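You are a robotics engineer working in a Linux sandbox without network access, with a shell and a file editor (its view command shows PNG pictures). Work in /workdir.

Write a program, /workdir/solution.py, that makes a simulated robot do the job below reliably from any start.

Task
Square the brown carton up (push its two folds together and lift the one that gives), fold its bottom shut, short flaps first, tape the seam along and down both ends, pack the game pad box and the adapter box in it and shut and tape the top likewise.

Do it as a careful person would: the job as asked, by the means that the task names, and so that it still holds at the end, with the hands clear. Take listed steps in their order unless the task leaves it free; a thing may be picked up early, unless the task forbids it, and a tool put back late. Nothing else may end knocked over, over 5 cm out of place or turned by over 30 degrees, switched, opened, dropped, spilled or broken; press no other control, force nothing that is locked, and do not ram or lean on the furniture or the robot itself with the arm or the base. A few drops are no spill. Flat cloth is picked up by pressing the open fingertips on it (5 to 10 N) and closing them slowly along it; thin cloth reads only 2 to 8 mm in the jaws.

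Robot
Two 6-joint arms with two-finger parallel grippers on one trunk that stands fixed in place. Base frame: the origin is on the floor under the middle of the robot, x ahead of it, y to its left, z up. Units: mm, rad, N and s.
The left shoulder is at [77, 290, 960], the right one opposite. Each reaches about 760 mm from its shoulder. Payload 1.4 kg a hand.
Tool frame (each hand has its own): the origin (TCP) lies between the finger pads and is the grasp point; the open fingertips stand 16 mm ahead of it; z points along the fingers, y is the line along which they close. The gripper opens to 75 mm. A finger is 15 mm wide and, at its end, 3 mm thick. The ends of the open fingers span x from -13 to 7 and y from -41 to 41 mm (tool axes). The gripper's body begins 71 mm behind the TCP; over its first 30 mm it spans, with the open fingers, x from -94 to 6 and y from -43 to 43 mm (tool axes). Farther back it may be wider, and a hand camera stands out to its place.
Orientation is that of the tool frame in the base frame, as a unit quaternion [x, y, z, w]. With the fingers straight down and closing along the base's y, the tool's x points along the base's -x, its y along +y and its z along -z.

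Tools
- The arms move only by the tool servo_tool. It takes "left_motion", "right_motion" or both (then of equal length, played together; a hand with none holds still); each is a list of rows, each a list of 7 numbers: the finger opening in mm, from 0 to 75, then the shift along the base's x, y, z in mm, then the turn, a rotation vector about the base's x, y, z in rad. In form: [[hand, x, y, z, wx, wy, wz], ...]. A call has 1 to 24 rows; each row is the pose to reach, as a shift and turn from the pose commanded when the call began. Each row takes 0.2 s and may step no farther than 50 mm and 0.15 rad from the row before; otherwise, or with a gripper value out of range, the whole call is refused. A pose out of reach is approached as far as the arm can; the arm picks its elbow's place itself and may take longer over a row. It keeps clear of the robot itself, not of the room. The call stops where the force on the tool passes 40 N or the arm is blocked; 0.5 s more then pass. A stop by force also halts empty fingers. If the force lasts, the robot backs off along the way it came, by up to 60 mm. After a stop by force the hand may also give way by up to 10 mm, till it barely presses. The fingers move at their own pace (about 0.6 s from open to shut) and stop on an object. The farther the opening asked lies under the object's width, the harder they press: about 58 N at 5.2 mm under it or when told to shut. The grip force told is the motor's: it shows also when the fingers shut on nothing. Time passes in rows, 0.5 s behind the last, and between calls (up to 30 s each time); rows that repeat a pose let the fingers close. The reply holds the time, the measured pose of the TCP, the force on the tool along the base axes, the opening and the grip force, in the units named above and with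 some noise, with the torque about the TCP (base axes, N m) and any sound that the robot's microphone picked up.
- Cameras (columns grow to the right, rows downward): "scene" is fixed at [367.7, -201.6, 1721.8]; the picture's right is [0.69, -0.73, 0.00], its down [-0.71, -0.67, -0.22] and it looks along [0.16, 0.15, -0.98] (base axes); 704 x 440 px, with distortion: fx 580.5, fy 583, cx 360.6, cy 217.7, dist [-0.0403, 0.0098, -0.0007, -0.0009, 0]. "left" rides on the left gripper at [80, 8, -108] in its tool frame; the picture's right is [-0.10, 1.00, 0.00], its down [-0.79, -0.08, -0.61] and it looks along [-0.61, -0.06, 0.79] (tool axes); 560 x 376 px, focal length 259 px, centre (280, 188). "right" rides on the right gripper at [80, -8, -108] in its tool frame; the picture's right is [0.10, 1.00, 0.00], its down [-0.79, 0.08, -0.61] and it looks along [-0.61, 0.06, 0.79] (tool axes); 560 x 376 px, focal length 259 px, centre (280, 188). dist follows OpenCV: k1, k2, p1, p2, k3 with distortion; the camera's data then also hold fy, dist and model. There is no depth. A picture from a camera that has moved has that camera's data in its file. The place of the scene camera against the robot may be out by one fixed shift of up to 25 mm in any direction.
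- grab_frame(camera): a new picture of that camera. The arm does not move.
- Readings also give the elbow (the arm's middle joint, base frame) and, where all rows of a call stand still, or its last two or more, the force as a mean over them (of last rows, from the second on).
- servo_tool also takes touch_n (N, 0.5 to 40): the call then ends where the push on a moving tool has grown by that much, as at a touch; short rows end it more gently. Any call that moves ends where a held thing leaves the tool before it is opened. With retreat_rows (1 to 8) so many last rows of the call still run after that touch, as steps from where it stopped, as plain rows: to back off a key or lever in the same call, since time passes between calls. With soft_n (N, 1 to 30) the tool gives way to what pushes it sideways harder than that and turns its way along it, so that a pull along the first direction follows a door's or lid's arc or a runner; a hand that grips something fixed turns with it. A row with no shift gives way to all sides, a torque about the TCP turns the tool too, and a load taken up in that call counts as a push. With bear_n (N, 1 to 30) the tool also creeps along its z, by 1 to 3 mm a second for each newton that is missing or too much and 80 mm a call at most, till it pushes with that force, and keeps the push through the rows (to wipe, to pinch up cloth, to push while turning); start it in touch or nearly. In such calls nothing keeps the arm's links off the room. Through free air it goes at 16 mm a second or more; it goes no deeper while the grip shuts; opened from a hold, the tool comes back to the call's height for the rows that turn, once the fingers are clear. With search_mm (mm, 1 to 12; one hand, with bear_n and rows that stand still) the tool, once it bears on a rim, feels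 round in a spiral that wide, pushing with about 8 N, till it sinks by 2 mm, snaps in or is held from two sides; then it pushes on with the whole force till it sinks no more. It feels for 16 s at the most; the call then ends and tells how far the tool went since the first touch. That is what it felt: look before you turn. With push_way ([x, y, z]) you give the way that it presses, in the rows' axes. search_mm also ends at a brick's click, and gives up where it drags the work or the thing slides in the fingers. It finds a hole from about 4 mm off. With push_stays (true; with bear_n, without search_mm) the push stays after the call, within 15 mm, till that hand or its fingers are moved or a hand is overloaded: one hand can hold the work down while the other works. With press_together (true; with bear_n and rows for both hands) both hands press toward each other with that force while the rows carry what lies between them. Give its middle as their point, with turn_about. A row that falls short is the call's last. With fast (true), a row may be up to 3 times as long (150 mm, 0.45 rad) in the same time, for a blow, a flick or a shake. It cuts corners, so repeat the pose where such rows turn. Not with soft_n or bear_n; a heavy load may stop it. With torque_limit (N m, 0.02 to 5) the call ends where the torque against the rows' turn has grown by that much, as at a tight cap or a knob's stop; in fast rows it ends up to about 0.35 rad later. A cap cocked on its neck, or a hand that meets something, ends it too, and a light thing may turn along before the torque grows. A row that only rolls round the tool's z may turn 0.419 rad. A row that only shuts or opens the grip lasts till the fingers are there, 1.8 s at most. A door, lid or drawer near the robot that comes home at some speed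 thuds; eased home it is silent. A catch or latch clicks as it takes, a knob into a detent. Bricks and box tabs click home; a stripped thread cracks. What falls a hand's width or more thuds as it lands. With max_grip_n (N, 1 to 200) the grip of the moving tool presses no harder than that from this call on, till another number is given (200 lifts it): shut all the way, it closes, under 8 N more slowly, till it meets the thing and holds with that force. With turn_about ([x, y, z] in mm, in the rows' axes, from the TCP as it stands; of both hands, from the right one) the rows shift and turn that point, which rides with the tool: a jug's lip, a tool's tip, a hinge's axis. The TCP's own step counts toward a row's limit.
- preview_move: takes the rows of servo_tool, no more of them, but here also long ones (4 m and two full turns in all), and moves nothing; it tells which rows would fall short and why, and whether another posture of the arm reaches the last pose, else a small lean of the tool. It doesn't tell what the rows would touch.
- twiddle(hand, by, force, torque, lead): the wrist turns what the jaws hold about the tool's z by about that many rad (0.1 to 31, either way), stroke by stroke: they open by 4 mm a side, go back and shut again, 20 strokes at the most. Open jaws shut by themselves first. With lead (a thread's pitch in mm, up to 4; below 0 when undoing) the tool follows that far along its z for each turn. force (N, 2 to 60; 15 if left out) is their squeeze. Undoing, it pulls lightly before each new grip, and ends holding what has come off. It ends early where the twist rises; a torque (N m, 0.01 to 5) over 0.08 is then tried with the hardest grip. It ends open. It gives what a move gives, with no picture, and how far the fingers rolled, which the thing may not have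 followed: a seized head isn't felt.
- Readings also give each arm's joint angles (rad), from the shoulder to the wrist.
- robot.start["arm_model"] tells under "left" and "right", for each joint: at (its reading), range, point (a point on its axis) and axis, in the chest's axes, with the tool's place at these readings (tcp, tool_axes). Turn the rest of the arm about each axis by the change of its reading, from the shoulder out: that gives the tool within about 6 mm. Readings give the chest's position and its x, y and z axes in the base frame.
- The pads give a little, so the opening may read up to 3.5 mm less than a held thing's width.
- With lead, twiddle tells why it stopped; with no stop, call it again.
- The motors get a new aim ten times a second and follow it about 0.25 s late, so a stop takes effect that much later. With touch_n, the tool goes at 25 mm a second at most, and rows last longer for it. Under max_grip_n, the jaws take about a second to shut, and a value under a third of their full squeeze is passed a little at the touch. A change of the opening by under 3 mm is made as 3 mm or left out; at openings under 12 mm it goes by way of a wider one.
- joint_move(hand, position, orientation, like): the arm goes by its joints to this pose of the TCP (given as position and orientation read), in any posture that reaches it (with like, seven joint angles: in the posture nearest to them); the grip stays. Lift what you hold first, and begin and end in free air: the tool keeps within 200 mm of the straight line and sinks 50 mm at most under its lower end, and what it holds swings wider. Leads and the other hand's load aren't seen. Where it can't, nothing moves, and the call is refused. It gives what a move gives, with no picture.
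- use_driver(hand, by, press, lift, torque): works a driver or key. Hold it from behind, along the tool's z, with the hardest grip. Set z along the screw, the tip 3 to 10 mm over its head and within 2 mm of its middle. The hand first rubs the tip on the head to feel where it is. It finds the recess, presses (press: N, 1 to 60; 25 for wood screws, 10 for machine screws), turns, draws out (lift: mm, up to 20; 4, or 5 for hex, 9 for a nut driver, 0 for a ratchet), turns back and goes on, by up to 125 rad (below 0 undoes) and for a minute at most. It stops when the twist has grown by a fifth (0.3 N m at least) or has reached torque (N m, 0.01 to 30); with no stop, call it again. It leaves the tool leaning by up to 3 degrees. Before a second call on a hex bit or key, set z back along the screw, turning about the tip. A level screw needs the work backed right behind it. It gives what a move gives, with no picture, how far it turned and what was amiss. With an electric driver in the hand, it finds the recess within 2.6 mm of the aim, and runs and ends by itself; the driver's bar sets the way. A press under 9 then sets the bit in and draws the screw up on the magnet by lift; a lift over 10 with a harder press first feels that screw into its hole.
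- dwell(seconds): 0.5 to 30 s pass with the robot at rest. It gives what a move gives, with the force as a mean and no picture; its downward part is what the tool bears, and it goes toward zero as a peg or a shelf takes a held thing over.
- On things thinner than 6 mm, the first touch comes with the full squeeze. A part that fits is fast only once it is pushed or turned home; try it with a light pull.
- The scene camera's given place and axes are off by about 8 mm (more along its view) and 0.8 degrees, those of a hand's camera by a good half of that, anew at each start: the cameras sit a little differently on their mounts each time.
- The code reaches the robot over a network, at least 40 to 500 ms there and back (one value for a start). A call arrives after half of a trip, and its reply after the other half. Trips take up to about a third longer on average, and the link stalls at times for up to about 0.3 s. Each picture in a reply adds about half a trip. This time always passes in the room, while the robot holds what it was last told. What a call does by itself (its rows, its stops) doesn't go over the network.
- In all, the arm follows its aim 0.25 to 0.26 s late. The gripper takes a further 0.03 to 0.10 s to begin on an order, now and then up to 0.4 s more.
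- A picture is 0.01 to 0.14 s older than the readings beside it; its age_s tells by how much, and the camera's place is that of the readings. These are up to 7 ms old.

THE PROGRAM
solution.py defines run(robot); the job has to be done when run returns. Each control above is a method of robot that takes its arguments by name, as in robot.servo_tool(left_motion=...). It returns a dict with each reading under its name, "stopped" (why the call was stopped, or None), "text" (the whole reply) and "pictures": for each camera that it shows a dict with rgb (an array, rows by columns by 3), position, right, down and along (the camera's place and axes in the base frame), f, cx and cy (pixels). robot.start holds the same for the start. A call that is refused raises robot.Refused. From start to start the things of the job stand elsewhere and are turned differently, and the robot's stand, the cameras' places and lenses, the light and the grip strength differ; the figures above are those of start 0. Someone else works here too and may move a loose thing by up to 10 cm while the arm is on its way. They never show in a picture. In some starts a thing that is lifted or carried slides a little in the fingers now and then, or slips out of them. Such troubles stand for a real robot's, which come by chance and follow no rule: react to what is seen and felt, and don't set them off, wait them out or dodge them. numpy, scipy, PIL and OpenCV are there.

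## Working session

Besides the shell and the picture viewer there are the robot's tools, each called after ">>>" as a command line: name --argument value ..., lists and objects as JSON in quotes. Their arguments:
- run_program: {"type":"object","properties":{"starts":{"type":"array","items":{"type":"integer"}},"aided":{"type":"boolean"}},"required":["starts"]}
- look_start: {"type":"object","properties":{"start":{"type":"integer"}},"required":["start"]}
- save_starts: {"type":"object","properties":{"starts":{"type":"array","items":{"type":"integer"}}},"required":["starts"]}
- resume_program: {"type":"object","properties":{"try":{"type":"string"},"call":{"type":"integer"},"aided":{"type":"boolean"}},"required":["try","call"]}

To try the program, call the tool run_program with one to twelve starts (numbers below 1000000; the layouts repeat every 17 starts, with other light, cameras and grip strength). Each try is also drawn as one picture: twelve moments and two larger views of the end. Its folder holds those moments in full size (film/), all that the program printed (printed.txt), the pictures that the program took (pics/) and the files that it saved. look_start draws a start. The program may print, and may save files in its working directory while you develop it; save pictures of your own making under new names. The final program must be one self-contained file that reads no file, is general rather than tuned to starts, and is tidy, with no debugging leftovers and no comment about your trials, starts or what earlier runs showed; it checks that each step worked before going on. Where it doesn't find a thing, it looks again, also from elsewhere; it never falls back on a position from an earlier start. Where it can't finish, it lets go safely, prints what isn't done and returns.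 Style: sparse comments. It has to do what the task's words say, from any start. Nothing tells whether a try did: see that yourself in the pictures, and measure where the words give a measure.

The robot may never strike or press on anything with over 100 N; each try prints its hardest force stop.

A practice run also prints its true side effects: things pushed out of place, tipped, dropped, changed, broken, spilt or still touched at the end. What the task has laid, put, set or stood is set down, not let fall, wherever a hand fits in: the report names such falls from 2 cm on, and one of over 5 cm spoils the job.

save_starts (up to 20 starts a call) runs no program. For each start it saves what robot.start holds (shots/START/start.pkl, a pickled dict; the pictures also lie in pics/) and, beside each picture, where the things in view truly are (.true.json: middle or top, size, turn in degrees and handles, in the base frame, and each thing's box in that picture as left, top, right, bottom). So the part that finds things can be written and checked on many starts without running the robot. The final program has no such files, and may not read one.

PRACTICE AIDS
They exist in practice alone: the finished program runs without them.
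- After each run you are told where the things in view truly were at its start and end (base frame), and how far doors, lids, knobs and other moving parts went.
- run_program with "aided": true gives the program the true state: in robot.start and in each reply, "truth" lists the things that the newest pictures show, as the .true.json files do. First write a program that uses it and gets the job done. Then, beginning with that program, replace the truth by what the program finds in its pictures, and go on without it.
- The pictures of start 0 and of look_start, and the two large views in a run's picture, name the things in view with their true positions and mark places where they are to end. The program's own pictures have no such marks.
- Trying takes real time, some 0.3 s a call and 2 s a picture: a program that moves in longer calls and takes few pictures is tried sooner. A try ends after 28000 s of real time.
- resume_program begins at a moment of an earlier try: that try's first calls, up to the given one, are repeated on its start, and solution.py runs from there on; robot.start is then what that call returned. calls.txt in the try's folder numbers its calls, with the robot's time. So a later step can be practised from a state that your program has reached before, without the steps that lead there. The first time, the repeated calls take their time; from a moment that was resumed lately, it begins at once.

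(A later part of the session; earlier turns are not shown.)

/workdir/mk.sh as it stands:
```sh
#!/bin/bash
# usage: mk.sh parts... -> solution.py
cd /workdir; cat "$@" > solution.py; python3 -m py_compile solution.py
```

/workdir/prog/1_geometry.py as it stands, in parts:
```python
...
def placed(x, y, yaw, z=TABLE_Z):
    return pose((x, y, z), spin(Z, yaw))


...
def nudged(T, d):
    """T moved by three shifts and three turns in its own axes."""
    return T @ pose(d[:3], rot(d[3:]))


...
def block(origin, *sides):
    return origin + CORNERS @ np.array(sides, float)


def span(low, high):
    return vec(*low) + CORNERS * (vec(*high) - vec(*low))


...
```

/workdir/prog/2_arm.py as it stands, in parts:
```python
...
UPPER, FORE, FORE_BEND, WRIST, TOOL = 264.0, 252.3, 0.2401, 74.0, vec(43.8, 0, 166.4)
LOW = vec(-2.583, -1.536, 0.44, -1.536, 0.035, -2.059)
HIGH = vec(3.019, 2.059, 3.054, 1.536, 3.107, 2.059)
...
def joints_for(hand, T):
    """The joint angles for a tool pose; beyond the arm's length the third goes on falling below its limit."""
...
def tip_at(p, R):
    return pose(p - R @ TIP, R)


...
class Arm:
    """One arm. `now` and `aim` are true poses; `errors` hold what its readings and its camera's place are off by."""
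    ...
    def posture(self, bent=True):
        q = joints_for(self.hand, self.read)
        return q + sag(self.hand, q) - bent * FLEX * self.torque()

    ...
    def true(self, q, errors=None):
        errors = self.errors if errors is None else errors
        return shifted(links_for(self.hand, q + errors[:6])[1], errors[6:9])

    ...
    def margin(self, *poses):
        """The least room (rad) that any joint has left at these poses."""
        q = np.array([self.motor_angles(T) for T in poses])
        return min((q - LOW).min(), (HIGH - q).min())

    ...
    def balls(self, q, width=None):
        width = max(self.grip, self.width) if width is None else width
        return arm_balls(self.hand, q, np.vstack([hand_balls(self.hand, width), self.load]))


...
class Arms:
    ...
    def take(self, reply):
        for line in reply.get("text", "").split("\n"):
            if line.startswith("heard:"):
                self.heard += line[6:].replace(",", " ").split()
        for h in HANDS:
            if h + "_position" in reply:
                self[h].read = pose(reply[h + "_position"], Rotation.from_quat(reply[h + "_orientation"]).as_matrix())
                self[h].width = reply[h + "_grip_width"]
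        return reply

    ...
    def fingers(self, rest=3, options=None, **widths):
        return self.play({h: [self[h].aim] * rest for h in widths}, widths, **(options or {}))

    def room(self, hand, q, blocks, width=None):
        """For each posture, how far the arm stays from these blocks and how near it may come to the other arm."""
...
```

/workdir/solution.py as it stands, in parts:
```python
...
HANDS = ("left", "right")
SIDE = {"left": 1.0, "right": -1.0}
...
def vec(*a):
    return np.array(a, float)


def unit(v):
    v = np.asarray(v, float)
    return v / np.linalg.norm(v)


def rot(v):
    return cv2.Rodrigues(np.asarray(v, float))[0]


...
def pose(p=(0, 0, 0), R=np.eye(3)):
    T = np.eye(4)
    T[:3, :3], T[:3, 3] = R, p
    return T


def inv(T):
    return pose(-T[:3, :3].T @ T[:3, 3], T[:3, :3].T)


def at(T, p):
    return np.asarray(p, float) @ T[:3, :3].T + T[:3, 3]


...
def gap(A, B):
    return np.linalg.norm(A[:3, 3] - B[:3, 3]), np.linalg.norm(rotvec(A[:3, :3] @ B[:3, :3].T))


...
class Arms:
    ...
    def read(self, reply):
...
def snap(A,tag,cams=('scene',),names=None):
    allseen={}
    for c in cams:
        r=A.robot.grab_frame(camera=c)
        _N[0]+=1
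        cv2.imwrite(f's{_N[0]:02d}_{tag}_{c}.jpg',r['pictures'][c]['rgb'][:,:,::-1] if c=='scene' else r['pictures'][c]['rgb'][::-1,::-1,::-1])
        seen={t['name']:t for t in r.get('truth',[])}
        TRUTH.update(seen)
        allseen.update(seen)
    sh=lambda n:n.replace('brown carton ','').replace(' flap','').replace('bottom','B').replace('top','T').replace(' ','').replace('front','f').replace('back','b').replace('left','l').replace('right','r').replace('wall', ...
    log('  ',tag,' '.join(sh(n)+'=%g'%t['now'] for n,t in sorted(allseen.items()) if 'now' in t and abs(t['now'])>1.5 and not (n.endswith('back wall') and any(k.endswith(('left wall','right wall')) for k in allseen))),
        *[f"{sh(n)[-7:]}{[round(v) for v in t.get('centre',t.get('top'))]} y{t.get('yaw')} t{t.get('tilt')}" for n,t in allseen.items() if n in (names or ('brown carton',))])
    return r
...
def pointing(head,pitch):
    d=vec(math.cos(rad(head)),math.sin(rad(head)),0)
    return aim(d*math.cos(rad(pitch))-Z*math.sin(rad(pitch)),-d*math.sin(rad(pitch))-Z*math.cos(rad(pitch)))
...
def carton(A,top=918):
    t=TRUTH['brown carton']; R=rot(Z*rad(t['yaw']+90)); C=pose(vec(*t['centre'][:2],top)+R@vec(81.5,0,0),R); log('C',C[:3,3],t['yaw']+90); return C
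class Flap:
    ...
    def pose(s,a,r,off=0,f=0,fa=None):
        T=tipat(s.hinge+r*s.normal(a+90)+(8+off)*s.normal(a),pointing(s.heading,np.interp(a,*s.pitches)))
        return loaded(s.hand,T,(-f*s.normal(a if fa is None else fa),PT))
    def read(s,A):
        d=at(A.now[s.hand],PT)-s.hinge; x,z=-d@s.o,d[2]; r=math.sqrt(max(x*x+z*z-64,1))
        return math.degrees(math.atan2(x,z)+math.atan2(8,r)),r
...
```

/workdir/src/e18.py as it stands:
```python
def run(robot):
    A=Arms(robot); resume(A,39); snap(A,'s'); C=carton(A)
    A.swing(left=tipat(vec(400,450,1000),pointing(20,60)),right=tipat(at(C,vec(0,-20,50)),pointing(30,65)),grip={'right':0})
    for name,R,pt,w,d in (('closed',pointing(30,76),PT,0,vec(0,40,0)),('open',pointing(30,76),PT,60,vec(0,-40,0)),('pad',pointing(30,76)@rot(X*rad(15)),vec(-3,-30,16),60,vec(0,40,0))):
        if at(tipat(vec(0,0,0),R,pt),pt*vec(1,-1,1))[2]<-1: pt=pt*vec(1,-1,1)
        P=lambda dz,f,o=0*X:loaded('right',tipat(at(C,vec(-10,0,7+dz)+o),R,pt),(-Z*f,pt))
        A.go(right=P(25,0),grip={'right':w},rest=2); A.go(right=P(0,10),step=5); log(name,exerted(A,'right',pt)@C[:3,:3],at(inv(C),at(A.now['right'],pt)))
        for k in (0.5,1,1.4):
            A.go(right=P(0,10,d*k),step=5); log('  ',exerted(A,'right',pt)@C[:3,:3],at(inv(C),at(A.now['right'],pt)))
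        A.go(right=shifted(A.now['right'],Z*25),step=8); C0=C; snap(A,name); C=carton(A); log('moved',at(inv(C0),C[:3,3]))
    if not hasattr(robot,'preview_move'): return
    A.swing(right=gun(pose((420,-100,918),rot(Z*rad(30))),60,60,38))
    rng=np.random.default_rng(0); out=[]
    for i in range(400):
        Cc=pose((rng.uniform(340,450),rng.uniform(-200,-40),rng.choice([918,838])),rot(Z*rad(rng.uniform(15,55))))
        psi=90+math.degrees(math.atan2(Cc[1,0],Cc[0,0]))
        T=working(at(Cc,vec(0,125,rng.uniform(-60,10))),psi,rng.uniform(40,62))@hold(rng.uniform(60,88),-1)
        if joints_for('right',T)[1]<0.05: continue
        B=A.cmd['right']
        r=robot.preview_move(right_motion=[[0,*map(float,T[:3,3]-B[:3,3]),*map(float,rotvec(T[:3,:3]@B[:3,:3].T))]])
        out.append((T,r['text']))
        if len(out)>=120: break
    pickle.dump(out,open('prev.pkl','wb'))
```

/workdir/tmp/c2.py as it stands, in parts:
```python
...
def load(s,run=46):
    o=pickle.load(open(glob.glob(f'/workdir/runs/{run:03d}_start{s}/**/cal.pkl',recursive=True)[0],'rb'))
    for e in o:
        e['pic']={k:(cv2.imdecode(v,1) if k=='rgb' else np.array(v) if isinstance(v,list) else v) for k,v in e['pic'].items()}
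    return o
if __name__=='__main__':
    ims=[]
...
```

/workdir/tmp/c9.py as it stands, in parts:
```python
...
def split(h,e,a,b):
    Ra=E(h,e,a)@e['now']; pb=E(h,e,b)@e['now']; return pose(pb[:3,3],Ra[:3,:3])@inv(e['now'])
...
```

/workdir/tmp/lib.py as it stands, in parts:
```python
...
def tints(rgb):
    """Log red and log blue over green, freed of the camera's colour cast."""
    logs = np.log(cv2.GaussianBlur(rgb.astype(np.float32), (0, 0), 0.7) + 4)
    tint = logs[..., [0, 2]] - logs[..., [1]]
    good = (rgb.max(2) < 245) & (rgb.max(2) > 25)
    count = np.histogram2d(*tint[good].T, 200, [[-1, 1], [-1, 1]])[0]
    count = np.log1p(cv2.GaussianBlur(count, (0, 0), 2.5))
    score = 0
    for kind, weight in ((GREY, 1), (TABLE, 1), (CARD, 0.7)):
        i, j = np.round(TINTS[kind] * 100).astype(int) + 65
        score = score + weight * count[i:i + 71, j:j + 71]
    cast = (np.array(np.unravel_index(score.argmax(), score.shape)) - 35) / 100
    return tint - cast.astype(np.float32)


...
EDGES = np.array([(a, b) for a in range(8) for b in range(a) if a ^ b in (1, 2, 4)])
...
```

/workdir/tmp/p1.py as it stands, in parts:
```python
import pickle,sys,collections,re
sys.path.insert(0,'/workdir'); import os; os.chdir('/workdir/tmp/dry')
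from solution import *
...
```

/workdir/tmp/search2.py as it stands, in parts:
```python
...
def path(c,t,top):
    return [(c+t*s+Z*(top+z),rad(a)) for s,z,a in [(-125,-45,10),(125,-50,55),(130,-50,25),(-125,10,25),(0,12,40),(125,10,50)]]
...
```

```bash
cd /workdir/prog; sed -i 's/LOW = vec(-2.583, -1.536, 0.44,/LOW = vec(-2.583, -1.536, 0.47,/' 2_arm.py
cat > 3_see.py <<'E'


# ---------------------------------------------------------------- pictures

GREY, TABLE, CARD, BLUE, GREEN, TAPE, RED, UNSEEN = range(8)
TINTS = np.array([(0, -0.03), (-0.43, -0.2), (0.2, -0.35), (-0.55, 0.5), (-0.74, -0.46), (0.4, -0.8), (0.85, -0.05)],
                 np.float32)


def tints(rgb):
    """Log red and log blue over green, freed of the camera's colour cast."""
    logs = np.log(cv2.GaussianBlur(rgb.astype(np.float32), (0, 0), 0.7) + 4)
    tint = logs[..., [0, 2]] - logs[..., [1]]
    good = (rgb.max(2) < 245) & (rgb.max(2) > 25)
    count = np.histogram2d(*tint[good].T, 200, [[-1, 1], [-1, 1]])[0]
    count = np.log1p(cv2.GaussianBlur(count, (0, 0), 2.5))
    score = 0
    for kind, weight in ((GREY, 1), (TABLE, 1), (CARD, 0.7)):
        i, j = np.round(TINTS[kind] * 100).astype(int) + 65
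        score = score + weight * count[i:i + 71, j:j + 71]
    cast = (np.array(np.unravel_index(score.argmax(), score.shape)) - 35) / 100
    return tint - cast.astype(np.float32)


class View:
    """A picture with its camera's place: `told` as the robot gives it, `T` as it truly is."""

    def __init__(self, camera, picture):
        self.camera = camera
        axes = np.c_[picture["right"], picture["down"], picture["along"]]
        self.told = self.T = pose(picture["position"], Rotation.from_matrix(axes).as_matrix())
        self.f = vec(picture["f"], picture.get("fy", picture["f"]))
        self.centre = vec(picture["cx"], picture["cy"]) - 0.5
        self.dist = np.array(picture.get("dist", np.zeros(5)), float)
        self.tint = tints(picture["rgb"])
        self.kind = ((self.tint[:, :, None] - TINTS) ** 2).sum(-1).argmin(-1).astype(np.uint8)

    def project(self, points, T=None):
        T = self.T if T is None else T
        p = (np.asarray(points, float) - T[:3, 3]) @ T[:3, :3]
        x, y = np.moveaxis(np.clip(p[..., :2] / np.maximum(p[..., 2:], 1), -30, 30), -1, 0)
        k1, k2, p1, p2, k3 = self.dist
        r = np.minimum(x * x + y * y, 1)
        s = 1 + r * (k1 + r * (k2 + r * k3))
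        return np.stack([x * s + 2 * p1 * x * y + p2 * (r + 2 * x * x),
                         y * s + p1 * (r + 2 * y * y) + 2 * p2 * x * y], -1) * self.f + self.centre

    def kinds(self, points):
        """The kind of colour in which each point of a two-dimensional array shows."""
        return sample(self.kind, self.project(points), UNSEEN)

    def cover(self, blocks, T=None):
        mask = np.zeros(self.kind.shape, np.uint8)
        for corners in self.project(blocks, T):
            cv2.fillConvexPoly(mask, cv2.convexHull(np.round(corners * 16).astype(np.int32)), 1, shift=4)
        return mask


def sample(image, pixels, outside=0, smooth=False):
    p = np.asarray(pixels, np.float32)
    return cv2.remap(image, p[..., 0], p[..., 1], cv2.INTER_LINEAR if smooth else cv2.INTER_NEAREST,
                     borderMode=cv2.BORDER_CONSTANT, borderValue=outside)


def between(blocks, corner, t):
    points = blocks.reshape(-1, 3)
    return points[corner[:, 0]] * (1 - t[:, None]) + points[corner[:, 1]] * t[:, None]


def outline(view, T, blocks, inside, outside, reach, spacing=5.0):
    """Pairs points on the blocks' outline with the nearest place where the inside colours meet the outside ones."""
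    pixels = view.project(blocks, T)
    ends = pixels[:, EDGES].reshape(-1, 2, 2)
    count = (np.minimum(np.linalg.norm(ends[:, 1] - ends[:, 0], axis=1), 1500) // spacing).astype(int)
    edge = np.repeat(np.arange(len(ends)), count)
    if not len(edge):
        return None
    t = np.concatenate([(np.arange(n) + 0.5) / n for n in count if n])
    corner = (edge // len(EDGES) * 8)[:, None] + EDGES[edge % len(EDGES)]
    p = view.project(between(blocks, corner, t), T)
    normal = (ends[edge, 1] - ends[edge, 0])[:, ::-1] * (1, -1)
    normal /= np.linalg.norm(normal, axis=1, keepdims=True)
    normal *= np.sign(((p - pixels.mean(1)[edge // len(EDGES)]) * normal).sum(1) + 1e-6)[:, None]
    free = sample(view.cover(blocks, T), p[:, None] + vec(1.3, 4, 8)[:, None] * normal[:, None], 1).max(1) == 0
    if not free.any():
        return None
    corner, t, p, normal = corner[free], t[free], p[free], normal[free]
    steps = np.arange(-reach - 4, reach + 4.1, 0.5)
    line = p[:, None] + steps[:, None] * normal[:, None]
    kind, tint = sample(view.kind, line, UNSEEN), sample(view.tint, line, smooth=True)
    n = len(steps) - 17
    inner, outer = np.isin(kind, inside), np.isin(kind, outside)
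    way, middle = tint[:, 14:14 + n] - tint[:, 3:3 + n], (tint[:, 14:14 + n] + tint[:, 3:3 + n]) / 2
    before, after = (((tint[:, k:k + n] - middle) * way).sum(-1) for k in (8, 9))
    hit = (before < 0) & (after >= 0) & inner[:, 3:3 + n] & outer[:, 14:14 + n]
    found = hit.any(1)
    i = np.where(hit, abs(steps[8:8 + n]), 1e9).argmin(1)[found]
    a, b = before[found, i], after[found, i]
    seen = p[found] + (steps[i + 8] + 0.5 * a / (a - b))[:, None] * normal[found]
    return corner[found], t[found], normal[found], seen


def fit(model, guess, spread, reaches=(14, 7, 3, 2)):
    """Fits the numbers that model() turns into (view, camera pose, blocks, inside, outside) items. Returns them,
    their uncertainty and each item's count of matching outline points."""
    guess, spread = np.array(guess, float), np.array(spread, float)
    u = np.zeros(len(guess))
    for reach in reaches:
        pairs = [outline(*item, reach) for item in model(guess + u * spread)]

        def misses(u):
            return [((view.project(between(blocks, *pair[:2]), T) - pair[3]) * pair[2]).sum(1) if pair else np.zeros(0)
                    for (view, T, blocks, _, _), pair in zip(model(guess + u * spread), pairs)]

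        for _ in range(2):
            r = np.concatenate(misses(u))
            J = np.array([np.concatenate(misses(u + d)) - r for d in 1e-3 * np.eye(len(u))]).T / 1e-3
            weight = 0.2 / (1 + (r / max(0.25 * reach, 0.8)) ** 2)
            H = J.T * weight @ J + np.eye(len(u))
            u = u - np.linalg.solve(H, J.T @ (weight * r) + u)
    unsure = np.sqrt(np.diag(np.linalg.inv(H))) * spread
    return guess + u * spread, unsure, np.array([(abs(r) < 1.6).sum() for r in misses(u)])


def search(views, marks, worth, guess, reach, steps):
    """The (x, y, yaw) on a grid round the guess at which the marks show the colours of most worth, and that worth."""
    xs, ys, yaws = (g + np.arange(-(r // s), r // s + 1) * s for g, r, s in zip(guess, reach, steps))
    spots = np.array([(x, y, 0) for x in xs for y in ys])
    best = -np.inf, None
    for yaw in yaws:
        points = spots[:, None] + at(placed(0, 0, yaw), marks)
        score = np.mean([worth[view.kinds(points)].mean(1) for view in views], 0)
        score -= 0.03 * np.linalg.norm((np.c_[spots[:, :2], [yaw] * len(spots)] - guess) / np.maximum(reach, 1), axis=1)
        best = max(best, (score.max(), (*spots[score.argmax(), :2], yaw)))
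    return np.array(best[1]), best[0]
E
cat > 4_things.py <<'E'


# ---------------------------------------------------------------- things

def carton_panels(square=90.0, up=(0, 0, 0, 0), down=(0, 0, 0, 0)):
    """Walls and flaps about the tube's middle; flap angles in the order -x, -y, +x, +y."""
    c, s = 80 * cos(square), 80 * sin(square)
    folds = [vec(-s, 110 + c, 0), vec(-s, c - 110, 0), vec(s, -110 - c, 0), vec(s, 110 - c, 0)]
    panels = []
    for k in range(4):
        a, b, half = folds[k], folds[(k + 1) % 4], (51, 47)[k % 2]
        e = unit(b - a)
        n, over = vec(e[1], -e[0], 0), 3 * (k % 2) * e
        panels.append(block(a - over - half * Z, b - a + 2 * over, 3 * n, 2 * half * Z))
        for end, angle in ((Z, up[k]), (-Z, down[k])):
            face = n * cos(angle) + end * sin(angle)
            panels.append(block(a + 3 * e + 1.5 * (n - face) + half * end, b - a - 6 * e, 3 * face,
                                80 * (end * cos(angle) - n * sin(angle))))
    return np.array(panels)


def lying_carton(square):
    """The carton on its side, about the middle of the wall that it lies on; the tube runs along x."""
    return at(pose((0, -80 * cos(square), 3 + 80 * sin(square)), np.c_[Z, Y, -X]), carton_panels(square))


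def marks_on(blocks, count=120):
    chance = np.random.default_rng(0)
    chosen = blocks[np.arange(count) % len(blocks)]
    share = 0.5 + 0.47 * np.sin(chance.uniform(-1.6, 1.6, (count, 1, 3)))
    return chosen[:, 0] + (share @ (chosen[:, [4, 2, 1]] - chosen[:, :1]))[:, 0]


def worths(**kinds):
    table = np.zeros(8)
    table[[TABLE, GREY, CARD, BLUE, GREEN, TAPE, RED]] = [kinds.get(name, usual) for name, usual in (
        ("table", -1), ("grey", 0), ("card", -0.5), ("blue", -0.5), ("green", -0.5), ("tape", -0.5), ("red", -0.5))]
    return table
E
cat > 5_job.py <<'E'


# ---------------------------------------------------------------- the job

PARK = {"left": tip_at(vec(230, 290, 990), pointing(0, 85)), "right": tip_at(vec(200, -400, 990), pointing(-20, 85))}
SCENE_SPREAD = np.r_[16, 16, 22, np.radians([0.8, 0.8, 0.8])]
CAMERA = {h: vec(80, 8 * SIDE[h], -108) for h in HANDS}
CLEAR_SIGHT = unit((-0.3, 0, 0.95))


class Job:
    def __init__(self, robot):
        self.robot, self.arms, self.scene_errors = robot, Arms(robot), np.zeros(6)
        self.left, self.right = self.arms.left, self.arms.right
        self.room = np.array([span((0, -900, 0), (900, 900, 810)), span((0, 385, 0), (900, 900, 2000)),
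                              span((520, -500, 0), (900, 250, 1020))])

    def look(self, camera):
        view = View(camera, self.arms.take(self.robot.grab_frame(camera=camera))["pictures"][camera])
        if camera in HANDS:
            view.posture, view.mount = self.arms[camera].posture(), inv(self.arms[camera].read) @ view.told
        view.T = self.camera_pose(view)
        return view

    def camera_pose(self, view, errors=None):
        if view.camera == "scene":
            return nudged(view.told, self.scene_errors if errors is None else errors)
        arm = self.arms[view.camera]
        errors = arm.errors if errors is None else errors
        return nudged(arm.true(view.posture, errors) @ view.mount, errors[9:])

    def blocks(self):
        return self.room

    def travel(self, grip=None, **goals):
        self.arms.travel(self.blocks(), grip, **goals)

    def viewpoints(self, hand, target, near, far, count):
        """Free poses, as (joint angles, pose), from which the hand's camera sees the target beside the fingers."""
        arm, chance, blocks, found = self.arms[hand], self.arms.chance, self.blocks(), []
        for _ in range(60 * count):
            R = pointing(chance.uniform(-140, 140), chance.uniform(20, 115)) @ rot(Z * chance.uniform(-2.2, 2.2))
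            sight = R @ unit(CLEAR_SIGHT + Y * chance.uniform(-0.25, 0.25))
            T = pose(target - sight * chance.uniform(near, far) - R @ CAMERA[hand], R)
            if sight[2] < -0.5 and arm.margin(T) > 0.15:
                q = joints_for(hand, T)
                if arm.balls(q)[0][18:, 0].min() > 130 and self.arms.room(hand, q, blocks, 75).min() > 25:
                    found.append((q, T))
                    if len(found) == count:
                        break
        return found

    def calibrate(self):
        """Learns the errors of the arms and the cameras from many views of the flat carton."""
        flat = lying_carton(2)
        self.travel(**PARK)
        views = [self.look("scene")]
        place, worth = search(views, marks_on(flat), worths(card=1), (420, -80, 0), (220, 200, 50), (12, 12, 5))
        for h in HANDS:
            choice = self.viewpoints(h, at(placed(*place), (0, -80, 0)), 280, 400, 200)
            picked = choice[:1]
            while len(picked) < min(10, len(choice)):
                picked.append(max(choice, key=lambda c: min(
                    np.linalg.norm((c[0] - q) * (1.5, 1.5, 1.5, 1, 1, 0.5)) for q, _ in picked)))
            for _, T in sorted(picked, key=lambda c: c[0][5] * SIDE[h]):
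                self.travel(**{h: T})
                views.append(self.look(h))
            self.travel(**{h: PARK[h]})
        views.append(self.look("scene"))
        parts = {"scene": slice(3, 9), "left": slice(9, 24), "right": slice(24, 39)}

        def model(p):
            blocks = at(placed(*p[:3]), flat)
            return [(v, self.camera_pose(v, p[parts[v.camera]]), blocks, [CARD], [TABLE]) for v in views]

        p, _, matches = fit(model, np.r_[place, np.zeros(6), Arm.USUAL, Arm.USUAL],
                            np.r_[40, 40, 10, SCENE_SPREAD, Arm.SPREAD, Arm.SPREAD], (45, 30, 14, 7, 3, 2, 2))
        self.scene_errors, self.left.errors, self.right.errors = (p[part] for part in parts.values())
        log('calibrated', place, worth, p[:3], matches)
        for view in views:
            view.T = self.camera_pose(view)
        return p[:3]
E
cat > ../src/dev.py <<'E'


# ---- development only
import os, json, pickle, glob, time
_LOG=open('log.txt','a')
def log(*a):
    with np.printoptions(precision=1,suppress=True,linewidth=220):
        print(*[round(float(v),2) if isinstance(v,(float,np.floating)) else v for v in a],file=_LOG,flush=True)
TRUTH={}; SHOTS=[]; CLOCK=[0]
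_take=Arms.take
def _dev_take(self,reply):
    extra=[l.replace('approached as far as the arm can','')[:200] for l in reply.get('text','').split('\n') if l and not l.startswith(('stops so far','time','left_','right_','chest','left joints','right joints','stopped: None','truth'))]
    if extra and reply is not self.robot.start: log('   TEXT',reply.get('time'),extra)
    self.reply=reply; CLOCK[0]=reply.get('time',CLOCK[0])
    if reply.get('truth'):
        TRUTH.update({t['name']:dict(t,time=CLOCK[0]) for t in reply['truth']})
    return _take(self,reply)
Arms.take=_dev_take
_look=Job.look
def _dev_look(self,camera):
    v=_look(self,camera); r=self.arms.reply; p=r['pictures'][camera]
    v.number=len(SHOTS)
    SHOTS.append(dict(cam=camera,time=CLOCK[0],pic={k:(cv2.imencode('.jpg',x[:,:,::-1],[cv2.IMWRITE_JPEG_QUALITY,97,cv2.IMWRITE_JPEG_SAMPLING_FACTOR,cv2.IMWRITE_JPEG_SAMPLING_FACTOR_444])[1] if k=='rgb' else x) for k,x in p.items()},truth=r.get('truth'),T=v.T,posture=getattr(v,'posture',None),mount=getattr(v,'mount',None),now={h:self.arms[h].now for h in HANDS},w={h:self.arms[h].width for h in HANDS}))
    pickle.dump(SHOTS[-1],open('shot%03d.pkl'%v.number,'wb'))
    return v
Job.look=_dev_look
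E
cat > ../src/t1.py <<'E'
def run(robot):
    job=Job(robot); t0=time.process_time()
    p=job.calibrate(); log('truth',TRUTH.get('brown carton'),CLOCK,time.process_time()-t0)
    for e in (job.left.errors,job.right.errors): log(np.degrees(e[:6]),e[6:12],np.degrees(e[12:]))
    log(job.scene_errors[:3],np.degrees(job.scene_errors[3:]))
    pickle.dump(dict(place=p,left=job.left.errors,right=job.right.errors,scene=job.scene_errors),open('errors.pkl','wb'))
    for h,n,y in (('left','game pad box',190),('right','red tape gun',-490)):
        for k,(near,far) in enumerate(((330,400),(330,400),(220,260),(220,260))):
            target=vec(p[0]+20,y,760)
            if k>1 and n in TRUTH: target=vec(*TRUTH['adapter box' if (k==3 and h=='left') else n]['centre'])
            c=job.viewpoints(h,target,near,far,30)
            if not c: log('no view',h,k); continue
            T=min(c,key=lambda c:(c[1][:3,:3]@CLEAR_SIGHT)[2]+0.15*abs(c[0][5]))[1] if k%2==0 else c[0][1]
            job.travel(**{h:T}); job.look(h)
        job.travel(**{h:PARK[h]})
E
cd ..; ./mk.sh prog/*.py src/dev.py src/t1.py
cat > dry.py <<'E'
"""Dry run of solution.py on a perfect mock robot. usage: dry.py START"""
import sys,os,glob,pickle,traceback,numpy as np
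from scipy.spatial.transform import Rotation as Ro
os.makedirs('/workdir/tmp/dry',exist_ok=True); os.chdir('/workdir/tmp/dry'); open('log.txt','w'); sys.path.insert(0,'/workdir')
import solution as S
class Mock:
    class Refused(Exception): pass
    def __init__(s,start):
        s.start=pickle.load(open(f'/workdir/shots/{start}/start.pkl','rb')); s.pics=s.start['pictures']; s.n=0
        s.T={h:S.pose(s.start[h+'_position'],Ro.from_quat(s.start[h+'_orientation']).as_matrix()) for h in S.HANDS}; s.w={h:75 for h in S.HANDS}; s.t=0
    def reply(s):
        r=dict(time=round(s.t,1),stopped=None,text='',pictures=s.pics)
        for h in S.HANDS: r.update({h+'_position':s.T[h][:3,3],h+'_orientation':Ro.from_matrix(s.T[h][:3,:3]).as_quat(),h+'_grip_width':s.w[h]})
        return r
    def servo_tool(s,**k):
        s.n+=1
        for h in S.HANDS:
            rows=k.get(h+'_motion')
            if rows is None: continue
            Ts=[S.pose(s.T[h][:3,3]+r[1:4],S.rot(r[4:])@s.T[h][:3,:3]) for r in rows]
            g=[S.gap(a,b) for a,b in zip([s.T[h]]+Ts,Ts)]
            if max(a for a,b in g)>50 or max(b for a,b in g)>.15: print('call',s.n,h,'STEP',np.max(g,0))
            s.T[h]=Ts[-1]; s.w[h]=rows[-1][0]
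        s.t+=0.5+0.2*len(k.get('left_motion') or k['right_motion']); return s.reply()
    def grab_frame(s,**k): return s.reply()
    def dwell(s,seconds): s.t+=seconds; return s.reply()
if __name__=='__main__':
    m=Mock(int(sys.argv[1])); S.run(m); print(open('log.txt').read()); print('dry run done: %d calls, t=%.0f'%(m.n,m.t))
E
for s in 2 0; do time python3 dry.py $s; done
```

```text
calibrated [ 276 -140   30] 0.61 [ 276.2 -123.6   34.3] [104 123 123 132 128 116 141 141 121 137 127 163 156 156 175 153 173 154 165 158 168 104]
truth None [50.8] 6.87
[ 1.  -2.   0.7 -0.2 -0.  -0.1] [ 0.2  2.1 -6.5  0.6 -0.6  1.4] [1.4 0.7 1.1]
[ 0.5 -1.7  0.   0.7 -0.  -0.2] [-3.  -6.9 -4.9 -1.1 -0.  -3.9] [-1.2  0.8  0.3]
[-9.2 -2.3 19.2] [ 0.1 -0.5 -0.5]

dry run done: 34 calls, t=76
calibrated [480 -80   0] 0.94 [490.8 -82.9   1.5] [346 178 168 168 176 165 181 171 168 169 168 194 194 193 195 187 189 187 191 197 196 346]
truth None [56.6] 7.69
[ 0.5 -2.5  0.9 -0.1  0.1 -0. ] [ 1.4 -6.  -7.9 -0.9 -0.9  5. ] [ 0.6 -0.6 -0.2]
[-0.1 -2.2  0.8 -0.  -0.1 -0.1] [-8.5 10.5 -6.2  2.  -1.3  0.4] [-2.5  2.1  1.8]
[15.7 -0.1  1.9] [ 0.4 -0.5 -0.8]

dry run done: 34 calls, t=82
real	0m6.922s
user	0m8.355s
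sys	0m0.104s

real	0m10.619s
user	0m12.130s
sys	0m0.072s
```

```bash
cd /workdir; ls; ls prog src; wc -l prog/*.py src/*.py
```

```text
__pycache__
dry.py
mk.sh
mklib.sh
pics
prog
runs
shots
show.py
solution.py
src
start0
tmp
tools_montage.py
prog:
1_geometry.py
2_arm.py
3_see.py
4_things.py
5_job.py

src:
c1.py
core.py
dbg.py
dev.py
e1.py
e10.py
e11.py
e12.py
e13.py
e14.py
e15.py
e16.py
e17.py
e18.py
e19.py
e2.py
e20.py
e21.py
e22.py
e3.py
e4.py
e5.py
e6.py
e7.py
e8.py
e9.py
f0.py
f1.py
f2.py
f3.py
f4.py
gun0.py
see.py
t1.py
vis0.py
   124 prog/1_geometry.py
   287 prog/2_arm.py
   135 prog/3_see.py
    38 prog/4_things.py
    82 prog/5_job.py
    24 src/c1.py
   218 src/core.py
    48 src/dbg.py
    26 src/dev.py
    41 src/e1.py
    27 src/e10.py
    18 src/e11.py
    14 src/e12.py
    12 src/e13.py
     8 src/e14.py
    16 src/e15.py
    20 src/e16.py
     5 src/e17.py
    23 src/e18.py
    20 src/e19.py
    56 src/e2.py
    46 src/e20.py
    61 src/e21.py
    43 src/e22.py
    17 src/e3.py
    40 src/e4.py
    25 src/e5.py
    31 src/e6.py
    21 src/e7.py
    29 src/e8.py
    24 src/e9.py
    17 src/f0.py
    12 src/f1.py
    41 src/f2.py
     4 src/f3.py
    10 src/f4.py
    27 src/gun0.py
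   160 src/see.py
    15 src/t1.py
     8 src/vis0.py
  1873 total
```

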